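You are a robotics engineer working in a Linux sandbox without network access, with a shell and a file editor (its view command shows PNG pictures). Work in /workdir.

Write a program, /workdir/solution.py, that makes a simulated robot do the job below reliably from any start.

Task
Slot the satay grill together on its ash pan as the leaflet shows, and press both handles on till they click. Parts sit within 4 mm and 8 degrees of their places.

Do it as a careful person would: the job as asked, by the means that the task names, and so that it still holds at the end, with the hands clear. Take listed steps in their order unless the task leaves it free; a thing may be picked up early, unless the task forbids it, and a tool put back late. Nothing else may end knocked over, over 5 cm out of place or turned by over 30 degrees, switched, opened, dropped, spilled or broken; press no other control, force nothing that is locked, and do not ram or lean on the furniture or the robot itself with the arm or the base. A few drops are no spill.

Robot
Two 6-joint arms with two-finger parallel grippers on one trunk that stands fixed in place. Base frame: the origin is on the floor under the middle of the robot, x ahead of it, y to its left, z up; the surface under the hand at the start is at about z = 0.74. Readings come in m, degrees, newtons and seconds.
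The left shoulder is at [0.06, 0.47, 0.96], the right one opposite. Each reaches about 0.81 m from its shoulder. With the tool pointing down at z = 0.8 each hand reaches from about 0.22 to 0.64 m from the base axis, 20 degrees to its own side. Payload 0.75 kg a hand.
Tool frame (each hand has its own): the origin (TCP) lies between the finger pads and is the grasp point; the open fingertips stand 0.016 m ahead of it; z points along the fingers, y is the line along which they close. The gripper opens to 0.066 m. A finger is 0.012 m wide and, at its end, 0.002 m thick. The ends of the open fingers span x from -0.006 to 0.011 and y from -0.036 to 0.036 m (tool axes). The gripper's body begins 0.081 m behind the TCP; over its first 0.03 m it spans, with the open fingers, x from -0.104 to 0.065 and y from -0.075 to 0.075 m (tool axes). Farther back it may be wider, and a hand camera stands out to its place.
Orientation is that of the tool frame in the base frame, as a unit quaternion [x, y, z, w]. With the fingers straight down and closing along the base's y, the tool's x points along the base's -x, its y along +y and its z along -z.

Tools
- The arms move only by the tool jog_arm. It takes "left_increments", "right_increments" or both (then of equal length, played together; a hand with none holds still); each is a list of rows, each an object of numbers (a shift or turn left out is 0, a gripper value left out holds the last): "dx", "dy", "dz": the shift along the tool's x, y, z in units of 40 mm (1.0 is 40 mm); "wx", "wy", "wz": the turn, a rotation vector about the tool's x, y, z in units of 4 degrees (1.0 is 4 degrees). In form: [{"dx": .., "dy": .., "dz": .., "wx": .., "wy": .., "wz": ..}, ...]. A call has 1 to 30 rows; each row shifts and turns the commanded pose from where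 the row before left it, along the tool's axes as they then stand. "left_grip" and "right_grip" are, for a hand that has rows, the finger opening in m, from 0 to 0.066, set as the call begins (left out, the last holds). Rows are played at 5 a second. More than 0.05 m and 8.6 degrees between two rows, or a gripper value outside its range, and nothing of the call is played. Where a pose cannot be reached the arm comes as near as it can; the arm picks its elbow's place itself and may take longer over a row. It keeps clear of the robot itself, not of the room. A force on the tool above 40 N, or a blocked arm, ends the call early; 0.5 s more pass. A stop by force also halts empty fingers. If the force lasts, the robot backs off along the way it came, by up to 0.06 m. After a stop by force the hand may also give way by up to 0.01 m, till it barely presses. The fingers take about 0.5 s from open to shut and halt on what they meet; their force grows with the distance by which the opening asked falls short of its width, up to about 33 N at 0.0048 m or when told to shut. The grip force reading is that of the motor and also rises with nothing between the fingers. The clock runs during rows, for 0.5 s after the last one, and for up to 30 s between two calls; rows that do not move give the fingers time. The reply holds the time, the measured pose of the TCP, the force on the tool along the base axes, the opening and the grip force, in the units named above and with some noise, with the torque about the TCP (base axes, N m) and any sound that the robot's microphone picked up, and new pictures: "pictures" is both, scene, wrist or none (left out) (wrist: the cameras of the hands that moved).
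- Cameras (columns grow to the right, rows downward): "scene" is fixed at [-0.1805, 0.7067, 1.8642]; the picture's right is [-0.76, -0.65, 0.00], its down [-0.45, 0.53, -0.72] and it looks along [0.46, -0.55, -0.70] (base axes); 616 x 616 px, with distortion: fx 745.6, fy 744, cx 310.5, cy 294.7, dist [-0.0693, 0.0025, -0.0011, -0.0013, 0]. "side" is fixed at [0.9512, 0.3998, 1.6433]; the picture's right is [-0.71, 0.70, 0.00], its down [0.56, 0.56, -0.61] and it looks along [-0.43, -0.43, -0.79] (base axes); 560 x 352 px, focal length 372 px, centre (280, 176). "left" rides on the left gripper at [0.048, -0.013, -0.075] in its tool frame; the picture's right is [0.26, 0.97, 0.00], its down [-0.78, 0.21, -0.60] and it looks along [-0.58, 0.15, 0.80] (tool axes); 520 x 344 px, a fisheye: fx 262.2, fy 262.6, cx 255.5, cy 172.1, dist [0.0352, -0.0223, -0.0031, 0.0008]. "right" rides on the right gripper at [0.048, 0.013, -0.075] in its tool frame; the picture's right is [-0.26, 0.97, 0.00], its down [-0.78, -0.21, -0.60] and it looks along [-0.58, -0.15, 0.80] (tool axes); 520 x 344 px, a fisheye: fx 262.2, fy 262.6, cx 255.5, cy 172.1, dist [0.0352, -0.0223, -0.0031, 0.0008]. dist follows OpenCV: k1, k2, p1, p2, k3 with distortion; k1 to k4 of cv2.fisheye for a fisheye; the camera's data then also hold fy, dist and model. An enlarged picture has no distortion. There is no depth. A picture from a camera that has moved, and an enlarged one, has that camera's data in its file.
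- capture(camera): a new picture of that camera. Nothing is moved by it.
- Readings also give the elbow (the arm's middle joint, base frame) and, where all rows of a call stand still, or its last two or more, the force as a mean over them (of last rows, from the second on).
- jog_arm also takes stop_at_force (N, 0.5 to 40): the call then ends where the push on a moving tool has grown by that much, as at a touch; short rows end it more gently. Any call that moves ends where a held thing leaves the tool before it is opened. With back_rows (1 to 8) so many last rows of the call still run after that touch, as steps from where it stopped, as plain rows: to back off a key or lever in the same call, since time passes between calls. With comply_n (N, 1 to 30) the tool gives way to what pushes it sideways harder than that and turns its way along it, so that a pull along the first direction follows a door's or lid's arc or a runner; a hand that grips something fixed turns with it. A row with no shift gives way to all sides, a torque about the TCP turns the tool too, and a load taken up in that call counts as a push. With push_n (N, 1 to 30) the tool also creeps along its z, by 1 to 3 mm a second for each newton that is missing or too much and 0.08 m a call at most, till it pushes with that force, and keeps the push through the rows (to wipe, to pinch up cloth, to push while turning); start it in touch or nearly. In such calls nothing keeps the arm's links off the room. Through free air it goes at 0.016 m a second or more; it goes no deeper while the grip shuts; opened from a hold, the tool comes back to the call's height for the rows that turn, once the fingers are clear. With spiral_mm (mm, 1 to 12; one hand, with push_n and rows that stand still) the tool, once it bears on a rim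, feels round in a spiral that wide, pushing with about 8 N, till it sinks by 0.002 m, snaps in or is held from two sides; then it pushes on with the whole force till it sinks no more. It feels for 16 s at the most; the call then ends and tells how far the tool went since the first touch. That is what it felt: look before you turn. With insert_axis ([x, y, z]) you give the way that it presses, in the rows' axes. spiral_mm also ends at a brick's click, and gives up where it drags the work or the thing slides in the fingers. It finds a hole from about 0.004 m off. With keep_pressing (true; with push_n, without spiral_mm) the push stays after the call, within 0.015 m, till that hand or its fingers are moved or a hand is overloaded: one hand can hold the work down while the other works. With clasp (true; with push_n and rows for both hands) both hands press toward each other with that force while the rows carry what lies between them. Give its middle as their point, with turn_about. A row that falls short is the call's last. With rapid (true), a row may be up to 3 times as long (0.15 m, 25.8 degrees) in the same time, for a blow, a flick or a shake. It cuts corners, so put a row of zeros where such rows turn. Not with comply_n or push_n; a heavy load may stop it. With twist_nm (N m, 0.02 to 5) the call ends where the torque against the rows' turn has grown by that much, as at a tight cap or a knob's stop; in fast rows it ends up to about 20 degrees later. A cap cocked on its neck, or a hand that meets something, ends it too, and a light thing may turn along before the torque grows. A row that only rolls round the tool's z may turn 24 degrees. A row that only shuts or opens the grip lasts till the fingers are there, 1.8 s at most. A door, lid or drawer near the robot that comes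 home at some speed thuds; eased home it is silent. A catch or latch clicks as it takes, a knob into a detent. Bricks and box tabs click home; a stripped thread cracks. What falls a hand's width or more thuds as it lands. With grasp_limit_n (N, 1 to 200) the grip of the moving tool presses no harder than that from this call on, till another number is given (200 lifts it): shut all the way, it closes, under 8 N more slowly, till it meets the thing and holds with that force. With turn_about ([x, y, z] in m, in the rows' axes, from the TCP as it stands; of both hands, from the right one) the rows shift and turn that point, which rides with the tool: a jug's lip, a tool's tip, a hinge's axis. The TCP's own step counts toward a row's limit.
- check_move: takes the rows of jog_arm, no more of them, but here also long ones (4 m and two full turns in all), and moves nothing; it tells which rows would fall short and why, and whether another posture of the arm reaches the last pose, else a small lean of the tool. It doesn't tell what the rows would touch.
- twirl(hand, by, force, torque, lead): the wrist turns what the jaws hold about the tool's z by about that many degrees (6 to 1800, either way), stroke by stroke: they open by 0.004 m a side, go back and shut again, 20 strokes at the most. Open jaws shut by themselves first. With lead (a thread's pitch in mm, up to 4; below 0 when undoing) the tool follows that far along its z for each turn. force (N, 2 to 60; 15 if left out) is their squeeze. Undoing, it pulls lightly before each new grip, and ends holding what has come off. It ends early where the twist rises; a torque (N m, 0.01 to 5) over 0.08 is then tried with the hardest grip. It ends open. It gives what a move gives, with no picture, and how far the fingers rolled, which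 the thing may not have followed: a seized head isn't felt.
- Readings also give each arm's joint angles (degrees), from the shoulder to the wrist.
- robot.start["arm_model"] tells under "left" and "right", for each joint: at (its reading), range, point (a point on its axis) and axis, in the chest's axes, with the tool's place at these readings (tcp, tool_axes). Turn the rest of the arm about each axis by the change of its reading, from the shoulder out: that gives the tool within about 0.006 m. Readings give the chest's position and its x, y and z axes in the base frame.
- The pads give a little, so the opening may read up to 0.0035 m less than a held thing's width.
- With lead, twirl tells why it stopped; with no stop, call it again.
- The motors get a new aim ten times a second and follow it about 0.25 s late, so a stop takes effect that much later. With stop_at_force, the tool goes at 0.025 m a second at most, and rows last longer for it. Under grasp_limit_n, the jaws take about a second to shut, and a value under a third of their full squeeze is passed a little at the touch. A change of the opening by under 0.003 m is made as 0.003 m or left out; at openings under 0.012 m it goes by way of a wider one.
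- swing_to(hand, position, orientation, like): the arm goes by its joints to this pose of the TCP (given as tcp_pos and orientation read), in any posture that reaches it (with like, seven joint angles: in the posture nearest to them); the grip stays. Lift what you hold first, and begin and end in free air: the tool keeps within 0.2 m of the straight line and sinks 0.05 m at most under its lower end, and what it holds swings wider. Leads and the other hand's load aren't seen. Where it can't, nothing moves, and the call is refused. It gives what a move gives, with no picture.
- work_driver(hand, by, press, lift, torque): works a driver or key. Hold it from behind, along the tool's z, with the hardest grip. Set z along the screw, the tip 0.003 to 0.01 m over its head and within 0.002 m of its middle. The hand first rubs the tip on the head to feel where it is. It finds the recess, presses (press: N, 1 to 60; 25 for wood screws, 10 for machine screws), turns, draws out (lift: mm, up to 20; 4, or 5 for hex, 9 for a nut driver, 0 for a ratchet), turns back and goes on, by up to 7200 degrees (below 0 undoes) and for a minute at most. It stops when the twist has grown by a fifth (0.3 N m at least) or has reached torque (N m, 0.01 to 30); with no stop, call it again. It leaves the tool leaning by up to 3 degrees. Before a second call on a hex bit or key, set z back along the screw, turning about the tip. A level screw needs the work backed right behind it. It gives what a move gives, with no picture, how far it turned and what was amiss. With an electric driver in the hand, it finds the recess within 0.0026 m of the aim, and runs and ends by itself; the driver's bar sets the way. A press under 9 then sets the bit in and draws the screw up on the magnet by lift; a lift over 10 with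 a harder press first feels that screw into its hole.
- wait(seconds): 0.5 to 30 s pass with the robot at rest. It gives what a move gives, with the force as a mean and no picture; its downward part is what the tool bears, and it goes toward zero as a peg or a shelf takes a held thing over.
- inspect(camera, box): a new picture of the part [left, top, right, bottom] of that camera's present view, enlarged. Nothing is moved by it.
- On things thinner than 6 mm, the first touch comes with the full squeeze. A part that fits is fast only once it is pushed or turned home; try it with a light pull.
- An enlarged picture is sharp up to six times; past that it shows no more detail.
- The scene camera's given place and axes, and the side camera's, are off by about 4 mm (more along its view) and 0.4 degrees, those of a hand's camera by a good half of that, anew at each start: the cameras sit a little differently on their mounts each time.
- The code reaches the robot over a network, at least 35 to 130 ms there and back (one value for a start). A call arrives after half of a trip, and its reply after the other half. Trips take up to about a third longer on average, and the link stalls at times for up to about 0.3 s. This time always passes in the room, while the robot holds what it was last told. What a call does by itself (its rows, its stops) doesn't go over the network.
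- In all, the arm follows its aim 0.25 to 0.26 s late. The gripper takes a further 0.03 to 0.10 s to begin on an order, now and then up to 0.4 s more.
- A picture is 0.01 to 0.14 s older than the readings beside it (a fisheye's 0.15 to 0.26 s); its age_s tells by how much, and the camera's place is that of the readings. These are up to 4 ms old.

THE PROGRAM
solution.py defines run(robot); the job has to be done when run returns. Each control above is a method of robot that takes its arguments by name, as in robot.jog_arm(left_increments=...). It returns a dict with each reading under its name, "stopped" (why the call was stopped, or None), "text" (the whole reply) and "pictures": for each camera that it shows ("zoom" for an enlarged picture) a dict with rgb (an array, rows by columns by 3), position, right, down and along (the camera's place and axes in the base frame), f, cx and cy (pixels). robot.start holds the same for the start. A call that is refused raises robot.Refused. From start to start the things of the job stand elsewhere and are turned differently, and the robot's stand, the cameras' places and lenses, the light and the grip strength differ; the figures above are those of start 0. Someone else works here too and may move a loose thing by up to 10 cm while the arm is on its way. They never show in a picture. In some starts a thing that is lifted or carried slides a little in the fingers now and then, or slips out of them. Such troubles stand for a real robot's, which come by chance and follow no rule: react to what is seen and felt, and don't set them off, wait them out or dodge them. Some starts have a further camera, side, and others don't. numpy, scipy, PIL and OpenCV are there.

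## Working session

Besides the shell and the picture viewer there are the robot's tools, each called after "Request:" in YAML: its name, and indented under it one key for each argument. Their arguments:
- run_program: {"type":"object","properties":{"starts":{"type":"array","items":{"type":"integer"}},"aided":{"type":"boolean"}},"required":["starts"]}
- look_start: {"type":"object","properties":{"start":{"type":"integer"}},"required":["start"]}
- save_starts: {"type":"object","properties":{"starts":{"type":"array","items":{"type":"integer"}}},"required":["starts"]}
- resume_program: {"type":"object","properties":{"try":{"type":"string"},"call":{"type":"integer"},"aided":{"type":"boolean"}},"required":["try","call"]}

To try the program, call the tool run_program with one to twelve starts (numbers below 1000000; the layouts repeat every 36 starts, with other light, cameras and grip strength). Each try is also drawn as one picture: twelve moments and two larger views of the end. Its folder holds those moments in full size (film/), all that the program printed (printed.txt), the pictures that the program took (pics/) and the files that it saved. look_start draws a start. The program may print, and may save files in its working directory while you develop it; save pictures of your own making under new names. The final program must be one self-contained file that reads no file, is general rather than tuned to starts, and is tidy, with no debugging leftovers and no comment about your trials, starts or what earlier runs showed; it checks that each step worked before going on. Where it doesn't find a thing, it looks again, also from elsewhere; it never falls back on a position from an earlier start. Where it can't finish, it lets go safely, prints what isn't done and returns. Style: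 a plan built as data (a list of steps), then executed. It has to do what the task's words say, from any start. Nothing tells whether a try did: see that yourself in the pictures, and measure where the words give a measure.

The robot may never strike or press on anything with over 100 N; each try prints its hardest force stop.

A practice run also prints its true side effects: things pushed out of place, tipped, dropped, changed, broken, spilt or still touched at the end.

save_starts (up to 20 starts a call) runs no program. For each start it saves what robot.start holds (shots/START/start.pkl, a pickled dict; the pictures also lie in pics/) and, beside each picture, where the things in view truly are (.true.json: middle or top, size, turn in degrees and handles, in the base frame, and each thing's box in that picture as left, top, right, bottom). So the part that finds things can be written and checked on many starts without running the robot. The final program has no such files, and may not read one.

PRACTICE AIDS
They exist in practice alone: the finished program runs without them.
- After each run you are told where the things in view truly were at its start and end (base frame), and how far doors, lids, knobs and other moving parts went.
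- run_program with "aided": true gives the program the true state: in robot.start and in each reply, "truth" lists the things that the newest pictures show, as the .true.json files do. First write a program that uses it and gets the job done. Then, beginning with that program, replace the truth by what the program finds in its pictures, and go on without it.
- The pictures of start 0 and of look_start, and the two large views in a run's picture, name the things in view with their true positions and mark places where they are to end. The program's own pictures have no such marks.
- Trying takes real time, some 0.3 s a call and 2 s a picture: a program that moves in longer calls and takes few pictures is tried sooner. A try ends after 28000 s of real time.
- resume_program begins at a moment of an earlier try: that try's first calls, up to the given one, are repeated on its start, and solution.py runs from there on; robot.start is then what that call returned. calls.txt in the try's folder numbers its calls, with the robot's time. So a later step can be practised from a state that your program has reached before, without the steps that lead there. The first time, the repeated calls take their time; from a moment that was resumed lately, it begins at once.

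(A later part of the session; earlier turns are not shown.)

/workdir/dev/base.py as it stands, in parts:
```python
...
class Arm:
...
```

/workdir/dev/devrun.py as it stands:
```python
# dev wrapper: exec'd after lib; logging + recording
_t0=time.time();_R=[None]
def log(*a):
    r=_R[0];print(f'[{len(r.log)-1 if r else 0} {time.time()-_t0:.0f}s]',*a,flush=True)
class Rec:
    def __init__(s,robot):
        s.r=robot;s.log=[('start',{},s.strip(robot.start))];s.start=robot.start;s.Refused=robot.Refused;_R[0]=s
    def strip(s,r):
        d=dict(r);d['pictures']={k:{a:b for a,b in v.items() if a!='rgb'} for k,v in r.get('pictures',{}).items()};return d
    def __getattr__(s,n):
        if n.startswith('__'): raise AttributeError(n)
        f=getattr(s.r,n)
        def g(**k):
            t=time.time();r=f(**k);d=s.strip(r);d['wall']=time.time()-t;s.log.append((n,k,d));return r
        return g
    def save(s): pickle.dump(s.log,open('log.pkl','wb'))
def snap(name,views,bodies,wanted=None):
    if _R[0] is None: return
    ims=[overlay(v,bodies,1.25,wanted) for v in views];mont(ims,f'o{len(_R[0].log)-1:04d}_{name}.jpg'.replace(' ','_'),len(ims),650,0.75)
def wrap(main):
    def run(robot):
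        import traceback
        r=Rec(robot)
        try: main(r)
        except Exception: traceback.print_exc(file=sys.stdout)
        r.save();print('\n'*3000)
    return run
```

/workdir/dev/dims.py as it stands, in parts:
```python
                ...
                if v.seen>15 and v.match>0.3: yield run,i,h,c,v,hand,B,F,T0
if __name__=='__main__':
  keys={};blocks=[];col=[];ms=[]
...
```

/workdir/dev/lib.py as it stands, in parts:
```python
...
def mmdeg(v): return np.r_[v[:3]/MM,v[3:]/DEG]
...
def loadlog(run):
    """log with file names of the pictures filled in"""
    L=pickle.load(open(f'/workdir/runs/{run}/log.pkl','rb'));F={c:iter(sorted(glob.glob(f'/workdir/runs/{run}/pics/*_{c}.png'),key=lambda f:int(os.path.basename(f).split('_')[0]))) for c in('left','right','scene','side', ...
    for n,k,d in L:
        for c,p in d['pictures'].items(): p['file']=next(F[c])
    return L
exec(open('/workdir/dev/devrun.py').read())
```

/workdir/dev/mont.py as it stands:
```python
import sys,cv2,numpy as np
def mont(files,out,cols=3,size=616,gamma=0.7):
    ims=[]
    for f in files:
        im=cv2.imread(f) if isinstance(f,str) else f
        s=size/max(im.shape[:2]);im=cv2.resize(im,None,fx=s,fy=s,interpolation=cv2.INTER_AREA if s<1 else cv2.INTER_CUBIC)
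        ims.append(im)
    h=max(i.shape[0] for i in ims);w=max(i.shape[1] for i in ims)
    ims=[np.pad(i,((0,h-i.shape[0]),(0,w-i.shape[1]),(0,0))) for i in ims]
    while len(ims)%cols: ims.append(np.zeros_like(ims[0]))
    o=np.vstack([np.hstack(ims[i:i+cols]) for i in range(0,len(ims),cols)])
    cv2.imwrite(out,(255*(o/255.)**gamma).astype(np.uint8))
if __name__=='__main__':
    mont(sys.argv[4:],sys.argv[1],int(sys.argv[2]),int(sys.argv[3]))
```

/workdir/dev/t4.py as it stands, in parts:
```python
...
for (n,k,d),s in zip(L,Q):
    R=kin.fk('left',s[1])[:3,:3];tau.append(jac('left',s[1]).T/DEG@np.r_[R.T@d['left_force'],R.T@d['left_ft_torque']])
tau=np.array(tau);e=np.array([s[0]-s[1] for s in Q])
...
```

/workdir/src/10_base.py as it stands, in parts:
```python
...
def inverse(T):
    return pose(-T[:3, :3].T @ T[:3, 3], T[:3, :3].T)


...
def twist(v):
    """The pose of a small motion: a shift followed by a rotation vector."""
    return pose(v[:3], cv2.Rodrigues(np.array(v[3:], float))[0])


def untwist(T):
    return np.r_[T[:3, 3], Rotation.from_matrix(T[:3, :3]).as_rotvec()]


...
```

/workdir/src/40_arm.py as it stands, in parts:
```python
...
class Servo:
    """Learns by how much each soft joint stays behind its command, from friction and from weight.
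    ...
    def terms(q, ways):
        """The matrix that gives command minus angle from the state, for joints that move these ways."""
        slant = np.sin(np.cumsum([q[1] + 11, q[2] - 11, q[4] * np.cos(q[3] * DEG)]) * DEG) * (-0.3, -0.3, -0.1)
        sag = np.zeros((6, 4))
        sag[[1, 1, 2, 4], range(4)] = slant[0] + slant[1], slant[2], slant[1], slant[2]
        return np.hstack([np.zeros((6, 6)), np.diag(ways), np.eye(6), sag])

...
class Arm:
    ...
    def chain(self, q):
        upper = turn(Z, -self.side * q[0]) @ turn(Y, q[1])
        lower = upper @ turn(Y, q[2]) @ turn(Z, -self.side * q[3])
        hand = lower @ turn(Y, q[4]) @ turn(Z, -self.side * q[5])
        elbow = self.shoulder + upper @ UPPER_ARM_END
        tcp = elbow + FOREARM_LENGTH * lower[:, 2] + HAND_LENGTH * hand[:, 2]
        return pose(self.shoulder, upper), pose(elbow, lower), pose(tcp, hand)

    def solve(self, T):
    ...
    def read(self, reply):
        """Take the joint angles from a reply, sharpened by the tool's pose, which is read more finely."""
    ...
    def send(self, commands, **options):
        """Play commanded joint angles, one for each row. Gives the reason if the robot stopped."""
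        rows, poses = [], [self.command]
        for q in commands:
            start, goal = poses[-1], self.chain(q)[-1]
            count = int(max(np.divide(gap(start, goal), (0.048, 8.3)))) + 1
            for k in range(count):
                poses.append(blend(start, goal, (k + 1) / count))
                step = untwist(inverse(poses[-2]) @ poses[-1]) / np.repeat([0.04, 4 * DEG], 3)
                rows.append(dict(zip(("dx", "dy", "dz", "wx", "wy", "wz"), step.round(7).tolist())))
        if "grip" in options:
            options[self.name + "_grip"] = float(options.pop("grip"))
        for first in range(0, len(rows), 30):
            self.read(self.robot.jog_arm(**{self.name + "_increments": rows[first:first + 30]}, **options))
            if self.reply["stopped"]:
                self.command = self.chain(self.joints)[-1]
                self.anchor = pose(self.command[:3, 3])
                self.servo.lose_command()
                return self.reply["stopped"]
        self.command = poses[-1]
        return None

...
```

```bash
cd /workdir; sed -i 's/HANDLE_SLOT = 4.0, 42.0/HANDLE_SLOT = 6.0, 42.0/' src/20_shapes.py; cat > dev/sv1.py <<'E'
import sys;sys.path.insert(0,'/workdir/dev')
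from lib import *
L=pickle.load(open(f'/workdir/runs/{sys.argv[1]}/log.pkl','rb'))
class Rb: pass
rb=Rb();rb.start=L[0][2]
name=sys.argv[2];a=Arm(rb,name);C=a.command.copy();q0=a.joints;c0=a.solve(C)
for i,(n,k,d) in enumerate(L):
    if n=='jog_arm' and name+'_increments' in k:
        cs=[]
        for r in k[name+'_increments']:
            C=C@twist(np.array([r.get(x,0) for x in('dx','dy','dz','wx','wy','wz')])*np.repeat([.04,4*DEG],3));cs.append(a.solve(C))
        a.read(d);c=cs[-1]
        print(i,len(cs),'dq',a.joints-q0,'dc',c-c0,'c-q',c-a.joints);q0=a.joints;c0=c
    elif name+'_width' in d:
        a.read(d)
        if np.abs(a.joints-q0).max()>0.08: print(i,n,'   creep',a.joints-q0);q0=a.joints
E
python3 dev/sv1.py 006_start0 left | sed -n 1,75p | cut -c1-200
```

```text
1 12 dq [-46.77 -31.09  38.98   0.97 -14.72 -46.7 ] dc [-46.06 -32.39  39.35  -0.06 -14.73 -46.  ] c-q [ 0.71 -1.3   0.37 -1.03 -0.01  0.7 ]
11 9 dq [ 20.6   28.63 -16.97  -1.19  -5.61  20.9 ] dc [ 20.29  30.89 -17.97  -0.57  -5.75  20.52] c-q [ 0.41  0.97 -0.63 -0.41 -0.15  0.32]
13 3 dq [ 2.81  1.6   2.36  1.44 -8.37  2.03] dc [ 2.71  1.39  3.24  1.27 -8.5   2.26] c-q [ 0.31  0.75  0.25 -0.58 -0.29  0.55]
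15 8 dq [ -1.02   0.87   3.42  25.99 -17.44   1.39] dc [ -1.38   0.85   3.32  26.38 -17.52   1.23] c-q [-0.06  0.73  0.15 -0.18 -0.38  0.38]
17 15 dq [ 14.93   3.2   -1.73 -28.91 -24.05 114.41] dc [ 15.18   3.18  -1.98 -29.01 -24.32 114.43] c-q [ 0.19  0.71 -0.1  -0.28 -0.64  0.4 ]
19 10 dq [  6.52   8.11 -14.75 -26.62  32.8  -14.24] dc [  6.42   8.11 -15.02 -26.69  33.49 -14.89] c-q [ 0.09  0.71 -0.37 -0.34  0.05 -0.24]
21 19 dq [  -6.16    6.62  -16.23   24.13   14.49 -126.36] dc [  -6.43    6.34  -15.9    24.45   14.35 -126.21] c-q [-0.18  0.43 -0.04 -0.02 -0.09 -0.1 ]
23 14 dq [-36.83 -49.17  44.58   4.41   8.26   3.08] dc [-36.16 -50.23  44.44   3.56   8.61   3.71] c-q [ 0.49 -0.63 -0.18 -0.88  0.26  0.54]
24 jog_arm    creep [-0.12 -0.04  0.04  0.01  0.04  0.  ]
28 jog_arm    creep [-0.04 -0.04 -0.    0.02  0.09 -0.02]
30 jog_arm    creep [-0.01 -0.11  0.07  0.05  0.   -0.01]
34 jog_arm    creep [-0.02 -0.18  0.15 -0.05 -0.01  0.04]
37 jog_arm    creep [-0.04 -0.11  0.07  0.07 -0.01 -0.02]
38 13 dq [ 29.06  31.5   -1.29 -19.16 -35.97  33.  ] dc [ 28.47  32.7   -1.38 -18.59 -36.08  32.63] c-q [ 0.13  1.05 -0.59 -0.41  0.04  0.17]
39 7 dq [-1.63  5.89 -0.7  -0.87 -4.81  0.12] dc [-1.79  5.67 -0.48 -1.42 -5.24  0.91] c-q [-0.04  0.82 -0.37 -0.95 -0.39  0.97]
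40 2 dq [ 0.09  0.04  0.28 -0.5  -0.71  0.9 ] dc [ 0.43 -2.15  0.82 -0.29 -0.32  0.43] c-q [ 0.3  -1.37  0.16 -0.75  0.    0.49]
41 2 dq [ 0.13 -0.24  0.02  0.01  0.32 -0.19] dc [ 0.06 -0.23 -0.7   0.09  0.55 -0.38] c-q [ 0.23 -1.35 -0.56 -0.67  0.24  0.3 ]
42 2 dq [ 0.02 -0.01 -0.11 -0.1   0.02  0.09] dc [-0.32  0.76 -0.05  0.02 -0.26  0.16] c-q [-0.11 -0.58 -0.5  -0.54 -0.04  0.38]
43 2 dq [-0.01 -0.02 -0.02  0.02 -0.13  0.21] dc [ 0.17  0.32  0.33 -0.11  0.1   0.06] c-q [ 0.08 -0.24 -0.15 -0.67  0.2   0.22]
47 5 dq [ 0.09 -0.02 -0.05 -0.12  0.32  0.16] dc [-0.01 -0.02 -0.02  0.02 -0.13  0.21] c-q [-0.03 -0.25 -0.13 -0.54 -0.25  0.27]
51 7 dq [-0.07 -3.34 -2.23  1.92  5.77 -2.75] dc [-0.2  -5.08 -2.61  2.29  6.17 -3.32] c-q [-0.16 -1.99 -0.5  -0.16  0.15 -0.3 ]
52 2 dq [-0.21 -0.32 -0.03  0.87  0.03 -1.05] dc [-0.06 -0.49  0.7   0.27 -0.42 -0.43] c-q [-0.   -2.16  0.22 -0.76 -0.3   0.32]
53 2 dq [ 0.21 -0.46  0.2  -0.66 -0.43  0.88] dc [ 0.37 -0.18  0.04 -0.42 -0.1   0.63] c-q [ 0.15 -1.88  0.06 -0.52  0.03  0.07]
54 2 dq [-0.27 -0.03 -0.12  0.41  0.56 -0.55] dc [-0.38  2.3  -0.75  0.19  0.51 -0.47] c-q [ 0.05  0.45 -0.57 -0.74 -0.01  0.15]
55 2 dq [ 0.15 -0.02 -0.05 -0.13 -0.11 -0.11] dc [ 0.37  0.14  0.12 -0.18 -0.46  0.27] c-q [ 0.27  0.61 -0.4  -0.78 -0.36  0.53]
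56 3 dq [ 0.03  0.04 -0.19 -0.1   0.2   0.07] dc [-0.13 -1.26  0.18  0.07  0.22 -0.22] c-q [ 0.11 -0.7  -0.03 -0.62 -0.35  0.24]
60 6 dq [  7.1    7.92 -26.2    1.27  19.24   1.32] dc [  7.09   8.78 -26.24   1.86  19.34   1.3 ] c-q [ 0.09  0.16 -0.07 -0.03 -0.25  0.22]
64 5 dq [ -3.77  -5.64  10.85   9.93 -14.71  -7.4 ] dc [ -3.88  -8.01  11.15   9.63 -14.73  -7.49] c-q [-0.02 -2.21  0.23 -0.33 -0.27  0.13]
68 7 dq [  6.47  13.32 -23.43 -16.02  29.96  10.39] dc [  6.59  15.61 -23.58 -16.35  30.06  10.36] c-q [ 0.1   0.08  0.08 -0.66 -0.17  0.1 ]
72 9 dq [  5.5  -13.65  35.09 -35.75 -33.7   35.22] dc [  5.38 -15.81  35.26 -35.73 -33.81  35.16] c-q [-0.02 -2.07  0.25 -0.63 -0.27  0.04]
76 9 dq [ -8.55   5.41 -21.55  42.03  17.77 -38.49] dc [ -8.64   8.15 -22.58  42.34  18.37 -38.62] c-q [-0.11  0.67 -0.78 -0.32  0.33 -0.09]
80 11 dq [ -4.58  20.81 -24.74   1.75   3.04  -5.7 ] dc [ -4.71  20.02 -23.41   1.54   2.09  -5.73] c-q [-0.25 -0.13  0.56 -0.54 -0.62 -0.11]
81 1 dq [ 0.01  0.05 -0.73 -0.01  0.75 -0.08] dc [ 0.15 -1.18  0.29 -0.04 -0.03  0.11] c-q [-0.1  -1.36  1.58 -0.57 -1.4   0.08]
85 5 dq [-0.17  0.3   3.21 -0.39 -3.39  0.65] dc [-0.21  1.8   2.31 -0.44 -2.56  0.59] c-q [-0.15  0.14  0.68 -0.61 -0.57  0.02]
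86 2 dq [ 0.07  0.05 -0.02 -0.01 -0.   -0.01] dc [ 0.32  0.1  -0.97  0.15  0.42 -0.24] c-q [ 0.09  0.19 -0.28 -0.45 -0.15 -0.21]
87 2 dq [ 0.01  0.04 -0.07  0.    0.02  0.  ] dc [-0.02  0.07 -0.24  0.03  0.12 -0.04] c-q [ 0.06  0.22 -0.45 -0.42 -0.05 -0.25]
88 2 dq [ 0.01  0.16 -0.62  0.01  0.21 -0.15] dc [-0.05  0.05 -0.18  0.02  0.09 -0.04] c-q [ 0.01  0.1  -0.01 -0.41 -0.16 -0.14]
89 2 dq [-0.   -0.   -0.12  0.1   0.18 -0.09] dc [-0.04 -2.4   0.83  0.02 -0.22  0.22] c-q [-0.03 -2.3   0.94 -0.49 -0.57  0.16]
90 1 dq [ 0.01 -0.01  0.01 -0.03 -0.08  0.01] dc [-0.01  1.21 -0.51 -0.03  0.27 -0.17] c-q [-0.05 -1.07  0.43 -0.49 -0.22 -0.01]
94 6 dq [-0.02  0.15  1.48 -0.02 -1.44  0.34] dc [-0.06  1.28  1.85 -0.23 -1.75  0.65] c-q [-0.08  0.06  0.79 -0.7  -0.54  0.29]
95 5 dq [-0.02  0.27  0.6  -0.16 -0.8   0.33] dc [ 0.1   0.33  0.53 -0.1  -0.83  0.25] c-q [ 0.04  0.12  0.72 -0.65 -0.57  0.22]
96 5 dq [ 0.06  0.12  0.63 -0.27 -0.79  0.38] dc [ 0.06  0.36  0.49 -0.11 -0.82  0.25] c-q [ 0.04  0.35  0.58 -0.48 -0.6   0.09]
97 5 dq [ 0.05 -0.04  0.5  -0.14 -0.89  0.12] dc [-0.24  0.31  0.38  0.01 -0.67  0.21] c-q [-0.24  0.7   0.46 -0.33 -0.38  0.17]
98 7 dq [ 0.15 -0.08  0.27 -0.28 -0.6  -0.01] dc [-0.03  0.46  0.49 -0.12 -0.91  0.29] c-q [-0.42  1.24  0.67 -0.17 -0.68  0.46]
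99 11 dq [ 0.16 -0.15  0.45 -0.22 -1.07  0.3 ] dc [-0.01  0.71  0.61 -0.19 -1.26  0.41] c-q [-0.6   2.1   0.83 -0.15 -0.88  0.57]
100 2 dq [-0.07 -0.34  0.67 -0.29 -0.04 -0.01] dc [ 0.54 -3.11 -0.54 -0.39  0.63 -0.55] c-q [ 0.02 -0.67 -0.37 -0.25 -0.2   0.03]
104 3 dq [-0.04 -0.03  0.38 -0.01  0.11  0.  ] dc [-0.07 -0.32  0.64 -0.3  -0.03 -0.01] c-q [-0.02 -0.96 -0.12 -0.54 -0.34  0.02]
105 7 dq [ 1.09 -4.9   2.23  0.11  3.15  0.32] dc [ 1.16 -6.07  2.69  0.23  3.41  0.27] c-q [ 0.06 -2.13  0.35 -0.41 -0.08 -0.03]
106 2 dq [-0.12 -0.02 -0.83  0.07  0.06 -0.71] dc [-0.3   0.61 -0.92 -0.03 -0.44 -0.31] c-q [-0.12 -1.5   0.26 -0.52 -0.58  0.36]
107 2 dq [ 0.06 -0.09  1.22  0.03 -0.59  0.89] dc [ 0.29  0.93  1.14 -0.08 -0.1   0.56] c-q [ 0.11 -0.48  0.18 -0.63 -0.09  0.04]
108 2 dq [-0.01  0.05 -0.22 -0.1   0.08 -0.28] dc [-0.05  0.84 -1.05 -0.06  0.57 -0.34] c-q [ 0.07  0.32 -0.65 -0.59  0.4  -0.02]
109 2 dq [ 0.03 -0.01 -0.37 -0.02  0.22  0.03] dc [ 0.04  0.03 -0.21  0.1   0.2  -0.  ] c-q [ 0.08  0.36 -0.49 -0.47  0.38 -0.05]
113 25 dq [ -38.6    -4.4    18.71   48.69    0.34 -147.26] dc [ -38.66   -4.51   18.83   48.32    0.02 -146.52] c-q [ 0.02  0.25 -0.37 -0.84  0.07  0.69]
114 7 dq [ 2.55  4.26 -0.63  1.32 -4.01 -0.31] dc [ 2.64  4.22 -0.49  1.44 -4.93 -0.54] c-q [ 0.11  0.22 -0.24 -0.72 -0.85  0.46]
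115 2 dq [ 0.24 -0.02  0.4   0.42 -0.96  0.51] dc [ 0.23 -2.48  1.19  0.36 -0.7   0.56] c-q [ 0.1  -2.24  0.55 -0.78 -0.59  0.51]
116 2 dq [-0.08 -0.08  0.63  0.02 -0.   -0.05] dc [-0.27 -0.04  0.24 -0.17  0.43  0.04] c-q [-0.09 -2.2   0.16 -0.98 -0.15  0.6 ]
117 2 dq [ 0.05 -0.03 -0.17 -0.1   0.07  0.14] dc [ 0.26  1.61 -0.8  -0.03  0.03  0.04] c-q [ 0.11 -0.56 -0.46 -0.92 -0.19  0.5 ]
118 2 dq [-0.   -0.01 -0.01  0.02 -0.   -0.06] dc [-0.12 -0.44  0.35  0.06 -0.19 -0.04] c-q [-0.   -0.99 -0.09 -0.89 -0.38  0.51]
122 5 dq [-0.01 -0.02 -0.03 -0.05  0.04 -0.02] dc [-0.   -0.01 -0.01  0.02 -0.   -0.06] c-q [ 0.01 -0.98 -0.07 -0.81 -0.43  0.48]
126 7 dq [-0.1  -3.13 -0.87 -1.57  3.85  3.11] dc [-0.08 -5.11 -1.21 -1.23  3.92  2.8 ] c-q [ 0.02 -2.96 -0.41 -0.47 -0.36  0.16]
127 3 dq [ 0.13 -0.63  0.11  0.29 -0.33 -0.39] dc [ 0.28 -0.56  0.7   0.46 -0.55 -0.42] c-q [ 0.17 -2.89  0.18 -0.31 -0.58  0.14]
128 2 dq [-0.03 -0.06 -0.6   0.05  0.52  0.06] dc [-0.28 -0.07 -0.69  0.1   0.47  0.11] c-q [-0.07 -2.9   0.1  -0.25 -0.63  0.19]
129 2 dq [-0.13 -0.09  0.78  0.25 -0.72 -0.16] dc [-0.04 -0.01  0.97  0.06 -0.6  -0.09] c-q [ 0.02 -2.82  0.29 -0.44 -0.51  0.25]
130 2 dq [-0.01 -0.08  0.21 -0.04 -0.01 -0.1 ] dc [ 0.24  2.46 -0.76 -0.21  0.55  0.19] c-q [ 0.28 -0.27 -0.68 -0.61  0.05  0.55]
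131 3 dq [ 0.01  0.01 -0.01  0.    0.01 -0.21] dc [-0.15 -1.28  0.5   0.11 -0.34 -0.16] c-q [ 0.12 -1.57 -0.17 -0.5  -0.3   0.6 ]
135 15 dq [ 25.55 -14.79   4.83  -4.76  -4.01  29.04] dc [ 25.62 -12.84   4.89  -4.55  -3.87  28.75] c-q [ 0.18  0.37 -0.12 -0.29 -0.16  0.31]
139 6 dq [ -2.49   8.16 -12.83   3.59  16.62  -1.47] dc [ -2.8    8.12 -13.41   4.24  16.88  -1.76] c-q [-0.13  0.34 -0.69  0.37  0.09  0.02]
143 7 dq [  5.86 -13.19  22.41 -10.38 -32.29   7.27] dc [  6.14 -15.55  22.9  -11.3  -32.79   7.87] c-q [ 0.16 -2.03 -0.2  -0.55 -0.42  0.63]
147 9 dq [-11.33   4.29   6.97  51.24   8.91 -47.75] dc [-11.61   6.7    7.25  52.32   9.17 -48.45] c-q [-0.12  0.37  0.07  0.52 -0.15 -0.07]
151 8 dq [  7.91   1.26 -16.76 -44.49   6.8   42.42] dc [  8.27   1.41 -17.84 -45.29   7.18  42.79] c-q [ 0.24  0.53 -1.01 -0.28  0.22  0.31]
155 15 dq [-25.55  14.54  -5.33   4.75   3.48 -29.71] dc [-25.77  14.15  -4.53   4.56   3.02 -29.44] c-q [ 0.02  0.14 -0.21 -0.47 -0.24  0.58]
156 1 dq [-0.02  0.05 -0.    0.05  0.3   0.01] dc [ 0.12 -1.23  0.22 -0.11  0.18  0.05] c-q [ 0.16 -1.14  0.01 -0.63 -0.36  0.62]
160 4 dq [ 0.38  1.36  1.42  0.53 -1.59 -0.5 ] dc [ 0.24  2.52  1.65  0.73 -1.75 -0.84] c-q [ 0.03  0.02  0.25 -0.43 -0.52  0.29]
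161 2 dq [-0.13  0.01 -0.36  0.02 -0.28  0.02] dc [-0.3  -2.6  -0.73  0.01 -0.18 -0.17] c-q [-0.14 -2.59 -0.12 -0.44 -0.42  0.11]
162 2 dq [-0.08 -0.03  0.24  0.05  0.17 -0.19] dc [-0.03 -0.09  0.79 -0.04  0.24 -0.14] c-q [-0.09 -2.65  0.43 -0.52 -0.35  0.16]
```

```bash
cd /workdir; cat dev/fric2.py; cat dev/e2.py | head -40; cat > dev/sv2.py <<'E'
import sys;sys.path.insert(0,'/workdir/dev')
from lib import *
from scipy.optimize import least_squares
def load(run,name):
    L=pickle.load(open(f'/workdir/runs/{run}/log.pkl','rb'))
    class Rb: pass
    rb=Rb();rb.start=L[0][2]
    a=Arm(rb,name);C=a.command.copy();q0=a.joints;D=[]
    for i,(n,k,d) in enumerate(L):
        if n=='jog_arm' and name+'_increments' in k:
            cs=[C]
            for r in k[name+'_increments']:
                C=C@twist(np.array([r.get(x,0) for x in('dx','dy','dz','wx','wy','wz')])*np.repeat([.04,4*DEG],3));cs.append(C)
            a.read(d)
            if d['stopped']: break
            D.append((i,cs,q0,a.joints,np.r_[d[name+'_force'],d[name+'_ft_torque']],d[name+'_width']));q0=a.joints
    return a,D
def jac(a,q):
    T=a.chain(q)[-1];J=[]
    for e in np.eye(6):
        v=untwist(inverse(T)@a.chain(q+1e-3*e)[-1])/(1e-3*DEG);J.append(np.r_[T[:3,:3]@v[:3],T[:3,:3]@v[3:]])
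    return np.array(J).T
if __name__=='__main__':
    a,D=load(sys.argv[1],sys.argv[2]);A=a.anchor
    D=[d for d in D if not(94<=d[0]<=104 or 169<=d[0]<=180 or d[0] in(47,122)) or sys.argv[1][:3]!='006']
    tau=np.array([jac(a,d[3]).T@d[4] for d in D])
    def lead(p): return np.array([a.solve(A@twist(p[:6])@inverse(A)@d[1][-1])-d[3] for d in D])
    sag=np.array([Servo.terms(d[3],np.zeros(6))[:,18:] for d in D])
    def res(p): return lead(p)+tau*p[6:12]-sag@p[12:]
    r=least_squares(lambda p:res(p).ravel(),np.r_[np.zeros(6),np.ones(6),3,2,1,3],loss='soft_l1',f_scale=0.1,x_scale='jac');p=r.x
    print(mmdeg(p[:6]),p[6:],res(p).std(0))
    for d,l,t,e in zip(D,lead(p)-sag@p[12:],tau,res(p)): print(d[0],len(d[1])-1,'dq',(d[3]-d[2]).round(1),'lead',l,'tau',-t,'res',e)
E
python3 dev/sv2.py 006_start0 left | cut -c1-220
```

```text
from fric import *
for run in('004_start5','004_start8','004_start17'):
  for h in SG:
    S=[s for s in seq(run,h,0) if s[4]]
    C=[fk(h,s[0]) for s in S];Q=np.array([s[1] for s in S]);D=np.array([s[2] for s in S]);G=np.array([grav(h,q) for q in Q])
    d=pickle.load(open(f'/workdir/runs/{run}/log.pkl','rb'))[0][2];P0=pose(d[h+'_tcp_pos'])
    def f(x):
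        E=P0@pose(x[:3]*1e-3,Rot.from_rotvec(x[3:6],degrees=True).as_matrix())@np.linalg.inv(P0)
        qc=np.array([ik(h,E@c)[0] for c in C])
        sag=np.stack([0*Q[:,0],G[:,1,1]*x[12]+G[:,1,2]*x[13],G[:,2,1]*x[14]+G[:,2,2]*x[15],G[:,3,2]*x[16],G[:,4,2]*x[17],G[:,5,3]*x[18]],1)
        return ((qc-Q-np.sign(D)*x[6:12]-sag)*(np.abs(D)>3)).ravel()
    r=least_squares(f,np.zeros(19),loss='soft_l1',f_scale=0.1);print(run,h,d[h+'_orientation'],r.x[:6],r.x[6:12],r.x[12:],r.fun.reshape(-1,6).std(0))
print(np.c_[r.fun.reshape(-1,6),D.round()][:36])
import sys;sys.path.insert(0,'/workdir/dev')
from base import *
from kin import *
def run(robot):
    robot=Rec(robot)
    b=np.array([t for t in robot.start['truth'] if 'board' in t['name']][0]['centre']);b[2]=0.75
    A={h:Arm(robot,h) for h in('left','right')}
    rng=np.random.default_rng(1)
    def goq(h,T,**k):
        a=A[h];q0=ik(h,pose(a.cp,a.cR))[0];q1=ik(h,T)[0];n=int(np.abs(q1-q0).sum()/7)+1
        rows=[]
        for i in range(1,n+1):
            Ti=fk(h,q0+(q1-q0)*i/n);Ti[2,3]=max(Ti[2,3],0.91);rows+=a.rows(Ti[:3,3],Ti[:3,:3]);a.cp=Ti[:3,3];a.cR=Ti[:3,:3]
        rows+=[{'dx':0.}]*3
        while rows:
            r=robot.jog_arm(**{h+'_increments':rows[:30]},**(k if len(rows)<=30 else {}));rows=rows[30:]
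            if r['stopped']: print(r['stopped']);a.read(r);a.cp=a.p;a.cR=a.R;break
        a.read(r);robot.log[-1][2]['cmd']=T
    for h in A:
        s=-SG[h];n=0;q0=ik(h,pose(A[h].cp,A[h].cR))[0]
        while n<36:
            p=b+[rng.uniform(-0.25,0.08),s*rng.uniform(-0.03,0.36),rng.uniform(0.17,0.24)]
            T=tool(p,-s*rng.uniform(-20,100),rng.uniform(-10,55),rng.choice([0,180,90,-90,0,180])+rng.uniform(-20,20))
            q,D=ik(h,T)
            if q is None or D>0.585 or D<0.3 or abs(q[5])>165 or abs(q[3])>100 or not 20<q[4]<115 or np.abs(q-q0).max()>110:continue
            c=T@[0.048,-s*0.013,-0.075,1];d=T[:3,:3]@[-0.577,s*0.152,0.802]
            if d[2]>-0.5:continue
            hit=c[:3]+d*(0.75-c[2])/d[2]-b
            if abs(hit[0])>0.12 or not -0.15<hit[1]<0.3:continue
            goq(h,T,pictures='wrist');n+=1;q0=q
            robot.inspect(camera=h,box=[115,32,395,312])
        goq(h,tool([0.3,s*0.35,1.0]))
    robot.save();print('done')
[-0.53  1.06  7.19 -0.87 -0.38 -0.02] [ 0.02  0.51  0.09  0.32 -0.02  1.12  0.82  2.84  0.63  4.8 ] [0.13 1.03 0.37 0.26 0.3  0.21]
1 12 dq [-46.8 -31.1  39.    1.  -14.7 -46.7] lead [ 0.01 -1.53  0.53 -0.19 -0.02  0.  ] tau [-0.26 -0.02  3.44 -0.11  2.09 -0.  ] res [ 0.02 -1.51  0.22 -0.16  0.02  0.01]
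11 9 dq [ 20.6  28.6 -17.   -1.2  -5.6  20.9] lead [ 0.23  0.64 -0.57  0.1  -0.15  0.03] tau [ 0.13 -0.73 -4.07 -0.01 -2.94  0.02] res [ 0.23  1.01 -0.2   0.1  -0.2   0.  ]
13 3 dq [ 2.8  1.6  2.4  1.4 -8.4  2. ] lead [ 0.17  0.43  0.3  -0.08 -0.24  0.26] tau [-0.12  1.48  0.88  0.04 -0.22  0.06] res [ 0.17 -0.32  0.22 -0.09 -0.24  0.19]
15 8 dq [ -1.    0.9   3.4  26.  -17.4   1.4] lead [-0.18  0.51  0.19  0.41 -0.04  0.07] tau [ 0.09  2.07  1.2  -0.13 -0.12  0.08] res [-0.18 -0.54  0.08  0.45 -0.04 -0.01]
17 15 dq [ 14.9   3.2  -1.7 -28.9 -24.1 114.4] lead [ 0.14  0.48 -0.08  0.2  -0.31  0.09] tau [ 0.12 -0.3  -3.36  0.09 -2.12  0.08] res [ 0.14  0.63  0.23  0.17 -0.35  0.  ]
19 10 dq [  6.5   8.1 -14.8 -26.6  32.8 -14.2] lead [ 0.07  0.43 -0.38 -0.17  0.23 -0.34] tau [ 1.71 -0.91 -4.36 -0.39 -3.02 -0.01] res [ 0.04  0.89  0.02 -0.05  0.18 -0.33]
21 19 dq [  -6.2    6.6  -16.2   24.1   14.5 -126.4] lead [-0.24  0.17 -0.11  0.24  0.06 -0.19] tau [ 0.15 -2.29 -5.2  -0.04 -3.62 -0.02] res [-0.24  1.33  0.37  0.25  0.   -0.17]
23 14 dq [-36.8 -49.2  44.6   4.4   8.3   3.1] lead [-0.19 -0.86 -0.02 -0.06  0.24 -0.14] tau [-0.03 -0.16  3.42  0.06  2.54  0.03] res [-0.19 -0.78 -0.33 -0.08  0.28 -0.17]
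38 13 dq [ 28.8  31.   -1.  -19.1 -35.9  33. ] lead [ 0.08  0.71 -0.57  0.08  0.09 -0.14] tau [ 0.9  -0.08 -2.96 -0.02 -2.09  0.01] res [ 0.06  0.75 -0.3   0.08  0.06 -0.14]
39 7 dq [-1.6  5.9 -0.7 -0.9 -4.8  0.1] lead [-0.06  0.5  -0.36 -0.4  -0.34  0.61] tau [ 0.04 -0.31 -3.39 -0.39 -2.2  -0.02] res [-0.06  0.66 -0.05 -0.27 -0.37  0.63]
40 2 dq [ 0.1  0.   0.3 -0.5 -0.7  0.9] lead [ 0.26 -1.69  0.17 -0.2   0.05  0.14] tau [-0.5  -0.43  3.43  0.17  2.14 -0.03] res [ 0.27 -1.47 -0.14 -0.25  0.08  0.17]
41 2 dq [ 0.1 -0.2  0.   0.   0.3 -0.2] lead [ 0.19 -1.68 -0.55 -0.12  0.29 -0.05] tau [ 0.19 -2.57 -0.57  0.01  0.31  0.04] res [ 0.19 -0.37 -0.5  -0.13  0.29 -0.09]
42 2 dq [ 0.  -0.  -0.1 -0.1  0.   0.1] lead [-0.14 -0.9  -0.5   0.01  0.01  0.02] tau [-0.15 -1.49 -0.97 -0.23 -0.24 -0.05] res [-0.14 -0.14 -0.41  0.09  0.01  0.07]
43 2 dq [-0.  -0.  -0.   0.  -0.1  0.2] lead [ 0.05 -0.56 -0.15 -0.12  0.25 -0.13] tau [-0.28 -1.68 -1.51 -0.22 -0.2   0.01] res [ 0.05  0.29 -0.01 -0.05  0.24 -0.15]
51 7 dq [-0.1 -3.3 -2.2  1.9  5.8 -2.7] lead [-0.23 -2.31 -0.48  0.35  0.2  -0.62] tau [-0.4  -4.19 -2.44 -0.42  0.1   0.02] res [-0.22 -0.19 -0.25  0.49  0.2  -0.64]
52 2 dq [-0.2 -0.3 -0.   0.9  0.  -1. ] lead [-0.08 -2.48  0.25 -0.24 -0.25 -0.  ] tau [-0.64 -3.76 -0.2  -0.21  1.23  0.01] res [-0.07 -0.57  0.27 -0.17 -0.23 -0.02]
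53 2 dq [ 0.2 -0.5  0.2 -0.7 -0.4  0.9] lead [ 0.08 -2.2   0.09 -0.    0.09 -0.25] tau [-0.45 -1.97  3.01  0.07  2.45 -0.04] res [ 0.08 -1.2  -0.19 -0.03  0.13 -0.21]
54 2 dq [-0.3 -0.  -0.1  0.4  0.6 -0.6] lead [-0.02  0.13 -0.54 -0.22  0.04 -0.17] tau [ 0.07 -1.52 -3.65 -0.29 -1.85  0.07] res [-0.02  0.9  -0.21 -0.13  0.01 -0.25]
55 2 dq [ 0.1 -0.  -0.  -0.1 -0.1 -0.1] lead [ 0.21  0.29 -0.38 -0.27 -0.31  0.21] tau [ 1.   -0.93 -4.16 -0.24 -2.59 -0.04] res [ 0.19  0.76 -0.   -0.2  -0.35  0.26]
56 3 dq [ 0.   0.  -0.2 -0.1  0.2  0.1] lead [ 0.04 -1.02 -0.01 -0.1  -0.29 -0.08] tau [ 0.53 -2.57 -3.37 -0.26 -1.17  0.  ] res [ 0.03  0.29  0.3  -0.02 -0.31 -0.08]
60 6 dq [  7.1   7.9 -26.2   1.3  19.2   1.3] lead [ 0.02 -0.13 -0.07  0.28 -0.13  0.07] tau [ 1.38 -2.33 -5.59 -0.15 -3.45  0.05] res [-0.    1.05  0.44  0.33 -0.19  0.02]
64 5 dq [ -3.8  -5.6  10.8   9.9 -14.7  -7.4] lead [-0.12 -2.48  0.26  0.11 -0.11 -0.11] tau [-0.14 -1.22  3.67  0.17  2.91  0.06] res [-0.12 -1.86 -0.07  0.06 -0.06 -0.17]
68 7 dq [  6.5  13.3 -23.4 -16.   30.   10.4] lead [ 0.05 -0.2   0.02 -0.42 -0.08 -0.01] tau [ 1.35 -2.72 -5.6  -0.69 -3.76 -0.03] res [ 0.03  1.18  0.54 -0.2  -0.14  0.02]
72 9 dq [  5.5 -13.7  35.1 -35.8 -33.7  35.2] lead [-0.05 -2.34  0.26 -0.46 -0.06 -0.05] tau [-1.85 -2.69  2.23  0.17  2.48 -0.07] res [-0.01 -0.98  0.06 -0.52 -0.02  0.03]
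76 9 dq [ -8.6   5.4 -21.6  42.   17.8 -38.5] lead [-0.18  0.38 -0.78  0.    0.44 -0.24] tau [ 0.75 -2.62 -5.33 -0.35 -3.06  0.01] res [-0.2   1.71 -0.29  0.11  0.39 -0.25]
80 11 dq [ -4.6  20.8 -24.7   1.8   3.   -5.7] lead [-0.29 -0.27  0.41 -0.14 -0.41 -0.24] tau [ 1.05 -3.38 -5.94 -0.42 -4.36 -0.11] res [-0.3   1.45  0.95 -0.01 -0.48 -0.12]
81 1 dq [ 0.   0.1 -0.7 -0.   0.7 -0.1] lead [-0.15 -1.51  1.44 -0.17 -1.19 -0.05] tau [ 0.79 -3.71 -5.15 -0.37 -3.4  -0.03] res [-0.16  0.38  1.91 -0.05 -1.24 -0.02]
85 5 dq [-0.2  0.3  3.2 -0.4 -3.4  0.6] lead [-0.17 -0.01  0.55 -0.21 -0.36 -0.13] tau [ 0.63  1.41  0.95  0.24  0.07 -0.01] res [-0.19 -0.73  0.46 -0.29 -0.36 -0.11]
86 2 dq [ 0.1  0.1 -0.  -0.  -0.  -0. ] lead [ 0.06  0.04 -0.42 -0.05  0.06 -0.35] tau [ 0.51 -0.81 -2.45 -0.16 -2.13 -0.05] res [ 0.05  0.45 -0.19 -0.    0.03 -0.3 ]
87 2 dq [ 0.   0.  -0.1  0.   0.   0. ] lead [ 0.03  0.07 -0.59 -0.03  0.16 -0.39] tau [ 0.56 -1.94 -3.65 -0.27 -2.75 -0.06] res [ 0.03  1.06 -0.26  0.06  0.12 -0.32]
88 2 dq [ 0.   0.2 -0.6  0.   0.2 -0.1] lead [-0.02 -0.04 -0.15 -0.01  0.05 -0.28] tau [ 0.96 -3.71 -6.15 -0.37 -4.28 -0.03] res [-0.04  1.84  0.41  0.11 -0.02 -0.25]
89 2 dq [-0.  -0.  -0.1  0.1  0.2 -0.1] lead [-0.07 -2.45  0.81 -0.09 -0.37  0.03] tau [-0.59 -0.97  2.25 -0.12  2.88 -0.02] res [-0.06 -1.96  0.61 -0.05 -0.32  0.05]
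90 1 dq [ 0.  -0.   0.  -0.  -0.1  0. ] lead [-0.08 -1.22  0.29 -0.09 -0.01 -0.15] tau [-0.19 -1.06  0.28 -0.12  0.89 -0.01] res [-0.08 -0.68  0.26 -0.06  0.   -0.15]
105 7 dq [ 1.1 -4.9  2.2  0.1  3.2  0.3] lead [ 0.01 -2.32  0.27 -0.04  0.09 -0.18] tau [-0.98 -0.81  2.85  0.01  3.25  0.05] res [ 0.03 -1.91  0.   -0.04  0.15 -0.23]
106 2 dq [-0.1 -0.  -0.8  0.1  0.1 -0.7] lead [-0.17 -1.68  0.17 -0.13 -0.4   0.22] tau [-0.42 -2.88 -2.29 -0.48 -0.74 -0.05] res [-0.16 -0.22  0.38  0.02 -0.41  0.27]
107 2 dq [ 0.1 -0.1  1.2  0.  -0.6  0.9] lead [ 0.07 -0.67  0.09 -0.25  0.09 -0.11] tau [ 0.05  1.59  3.37  0.3   2.22 -0.04] res [ 0.07 -1.48 -0.22 -0.35  0.13 -0.07]
108 2 dq [-0.   0.  -0.2 -0.1  0.1 -0.3] lead [ 0.03  0.13 -0.75 -0.21  0.59 -0.17] tau [ 1.66 -2.33 -4.11 -0.09 -2.67 -0.06] res [ 0.    1.32 -0.37 -0.18  0.54 -0.1 ]
109 2 dq [ 0.  -0.  -0.4 -0.   0.2  0. ] lead [ 0.04  0.18 -0.58 -0.1   0.57 -0.2 ] tau [ 1.28 -2.1  -4.49 -0.22 -3.14 -0.06] res [ 0.02  1.25 -0.17 -0.03  0.52 -0.13]
113 25 dq [ -38.6   -4.4   18.7   48.7    0.3 -147.3] lead [-0.01  0.33 -0.33  0.01  0.36  0.35] tau [-0.29  0.35 -1.67  0.36 -1.39 -0.  ] res [-0.    0.15 -0.18 -0.11  0.34  0.36]
114 7 dq [ 2.6  4.3 -0.6  1.3 -4.  -0.3] lead [ 0.14  0.27 -0.22  0.13 -0.54  0.14] tau [-1.01 -0.51 -3.81  0.61 -3.02  0.01] res [ 0.15  0.53  0.13 -0.07 -0.59  0.13]
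115 2 dq [ 0.2 -0.   0.4  0.4 -1.   0.5] lead [ 0.1  -2.19  0.57  0.07 -0.27  0.18] tau [ 1.94  0.05  4.   -0.21  3.12  0.05] res [ 0.07 -2.22  0.21  0.14 -0.22  0.13]
116 2 dq [-0.1 -0.1  0.6  0.  -0.  -0.1] lead [-0.09 -2.15  0.19 -0.13  0.16  0.27] tau [ 0.92 -1.87  1.33 -0.01  2.11 -0.04] res [-0.1  -1.2   0.07 -0.13  0.19  0.31]
117 2 dq [ 0.1 -0.  -0.2 -0.1  0.1  0.1] lead [ 0.14 -0.51 -0.44 -0.07  0.11  0.17] tau [-0.37 -1.63 -3.07  0.65 -1.69  0.02] res [ 0.14  0.32 -0.16 -0.28  0.09  0.15]
118 2 dq [-0.  -0.  -0.   0.  -0.  -0.1] lead [ 0.02 -0.94 -0.07 -0.03 -0.07  0.18] tau [-0.33 -1.82 -2.81  0.53 -1.27 -0.04] res [ 0.02 -0.01  0.19 -0.2  -0.1   0.22]
126 7 dq [-0.1 -3.1 -0.9 -1.6  3.8  3.1] lead [-0.04 -2.91 -0.37  0.37 -0.07 -0.16] tau [ 0.52 -5.22 -2.3   0.91  0.76  0.02] res [-0.05 -0.25 -0.16  0.07 -0.05 -0.18]
127 3 dq [ 0.1 -0.6  0.1  0.3 -0.3 -0.4] lead [ 0.11 -2.84  0.22  0.53 -0.27 -0.19] tau [ 1.57 -2.54  2.37  0.25  3.02  0.04] res [ 0.08 -1.55  0.01  0.45 -0.22 -0.23]
128 2 dq [-0.  -0.1 -0.6  0.1  0.5  0.1] lead [-0.14 -2.85  0.14  0.59 -0.32 -0.14] tau [ 1.65 -3.67  1.54  0.32  2.87 -0.03] res [-0.17 -0.98 -0.    0.49 -0.27 -0.1 ]
129 2 dq [-0.1 -0.1  0.8  0.2 -0.7 -0.2] lead [-0.04 -2.77  0.34  0.4  -0.2  -0.08] tau [ 1.74 -2.02  3.42 -0.13  3.59 -0.03] res [-0.07 -1.74  0.02  0.45 -0.14 -0.04]
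130 2 dq [-0.  -0.1  0.2 -0.  -0.  -0.1] lead [ 0.24 -0.22 -0.64  0.22  0.36  0.23] tau [-0.67 -1.95 -3.42  0.81 -1.8   0.05] res [ 0.25  0.77 -0.33 -0.04  0.33  0.18]
131 3 dq [ 0.   0.  -0.   0.   0.  -0.2] lead [ 0.07 -1.52 -0.14  0.34  0.01  0.28] tau [ 0.83 -1.73  1.68  0.06  2.01  0.02] res [ 0.05 -0.64 -0.29  0.32  0.04  0.26]
135 15 dq [ 25.6 -14.8   4.8  -4.8  -4.   29. ] lead [ 0.06  0.18 -0.09  0.27  0.15  0.07] tau [ 0.46  0.14  0.22  0.01 -0.06 -0.05] res [ 0.05  0.11 -0.11  0.26  0.15  0.13]
139 6 dq [ -2.5   8.2 -12.8   3.6  16.6  -1.5] lead [-0.25  0.17 -0.7   0.9   0.36 -0.14] tau [-2.47 -2.87 -5.58  0.85 -3.42 -0.02] res [-0.2   1.63 -0.19  0.63  0.3  -0.12]
143 7 dq [  5.9 -13.2  22.4 -10.4 -32.3   7.3] lead [ 0.03 -2.25 -0.16  0.07 -0.09  0.28] tau [ 1.8  -2.61  2.68  0.12  2.5  -0.05] res [-0.   -0.92 -0.4   0.03 -0.05  0.33]
147 9 dq [-11.3   4.3   7.   51.2   8.9 -47.8] lead [-0.18  0.31  0.1   1.06  0.54 -0.18] tau [-0.29  0.58  0.28  0.06  0.11  0.05] res [-0.18  0.01  0.08  1.05  0.54 -0.24]
151 8 dq [  7.9   1.3 -16.8 -44.5   6.8  42.4] lead [ 0.11  0.33 -0.98  0.28  0.53  0.07] tau [-0.96 -2.08 -5.1   0.68 -2.91 -0.01] res [ 0.13  1.39 -0.51  0.06  0.49  0.07]
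155 15 dq [-25.6  14.5  -5.3   4.8   3.5 -29.7] lead [-0.    0.2  -0.17  0.37  0.08  0.26] tau [ 0.27  0.2   0.22  0.17 -0.09  0.03] res [-0.01  0.1  -0.19  0.32  0.08  0.22]
156 1 dq [-0.   0.  -0.   0.1  0.3  0. ] lead [ 0.12 -1.08  0.05  0.21 -0.05  0.3 ] tau [-0.18 -2.05 -1.66  0.45 -0.24  0.  ] res [ 0.13 -0.04  0.2   0.06 -0.06  0.3 ]
160 4 dq [ 0.4  1.4  1.4  0.5 -1.6 -0.5] lead [ 0.03  0.06  0.27  0.42 -0.21 -0.04] tau [ 0.3   0.45  0.49 -0.11  0.05 -0.04] res [ 0.03 -0.17  0.23  0.45 -0.21  0.  ]
161 2 dq [-0.1  0.  -0.4  0.  -0.3  0. ] lead [-0.18 -2.54 -0.09  0.42 -0.11 -0.22] tau [-0.94 -5.08 -3.09  0.6  -0.16 -0.04] res [-0.16  0.04  0.19  0.22 -0.11 -0.18]
162 2 dq [-0.1 -0.   0.2  0.1  0.2 -0.2] lead [-0.12 -2.6   0.47  0.33 -0.04 -0.17] tau [ 1.5  -2.32  2.7  -0.    3.25 -0.01] res [-0.15 -1.43  0.22  0.33  0.02 -0.16]
163 2 dq [-0.  -0.1  0.3  0.  -0.2 -0.3] lead [ 0.14 -2.62  0.1   0.14 -0.08  0.08] tau [ 1.68 -3.06  1.4   0.43  2.47  0.01] res [ 0.11 -1.06 -0.03  0.01 -0.04  0.07]
164 2 dq [ 0.1 -0.  -0.2 -0.   0.2  0.4] lead [ 0.07 -2.66 -0.29  0.13  0.05 -0.01] tau [-0.   -4.85 -2.82  0.81  0.14 -0.04] res [ 0.07 -0.2  -0.03 -0.13  0.05  0.04]
165 1 dq [-0.  -0.  -0.   0.   0.3 -0. ] lead [-0.01 -1.32  0.11  0.23 -0.21 -0.01] tau [-0.52 -2.26 -2.    0.42 -0.54  0.  ] res [-0.   -0.17  0.29  0.1  -0.22 -0.02]
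181 2 dq [-0.1  0.5 -0.1 -0.2  0.3  0. ] lead [-0.03  0.47 -0.55 -0.12  0.15  0.21] tau [-1.8  -0.85 -3.87  0.39 -2.59  0.02] res [ 0.    0.9  -0.19 -0.24  0.11  0.19]
182 2 dq [ 0.   0.2 -0.5 -0.1  0.   0. ] lead [ 0.11  0.28 -0.24 -0.05 -0.38  0.21] tau [-0.77 -0.46 -3.45  0.47 -2.72 -0.01] res [ 0.13  0.52  0.07 -0.2  -0.42  0.23]
```

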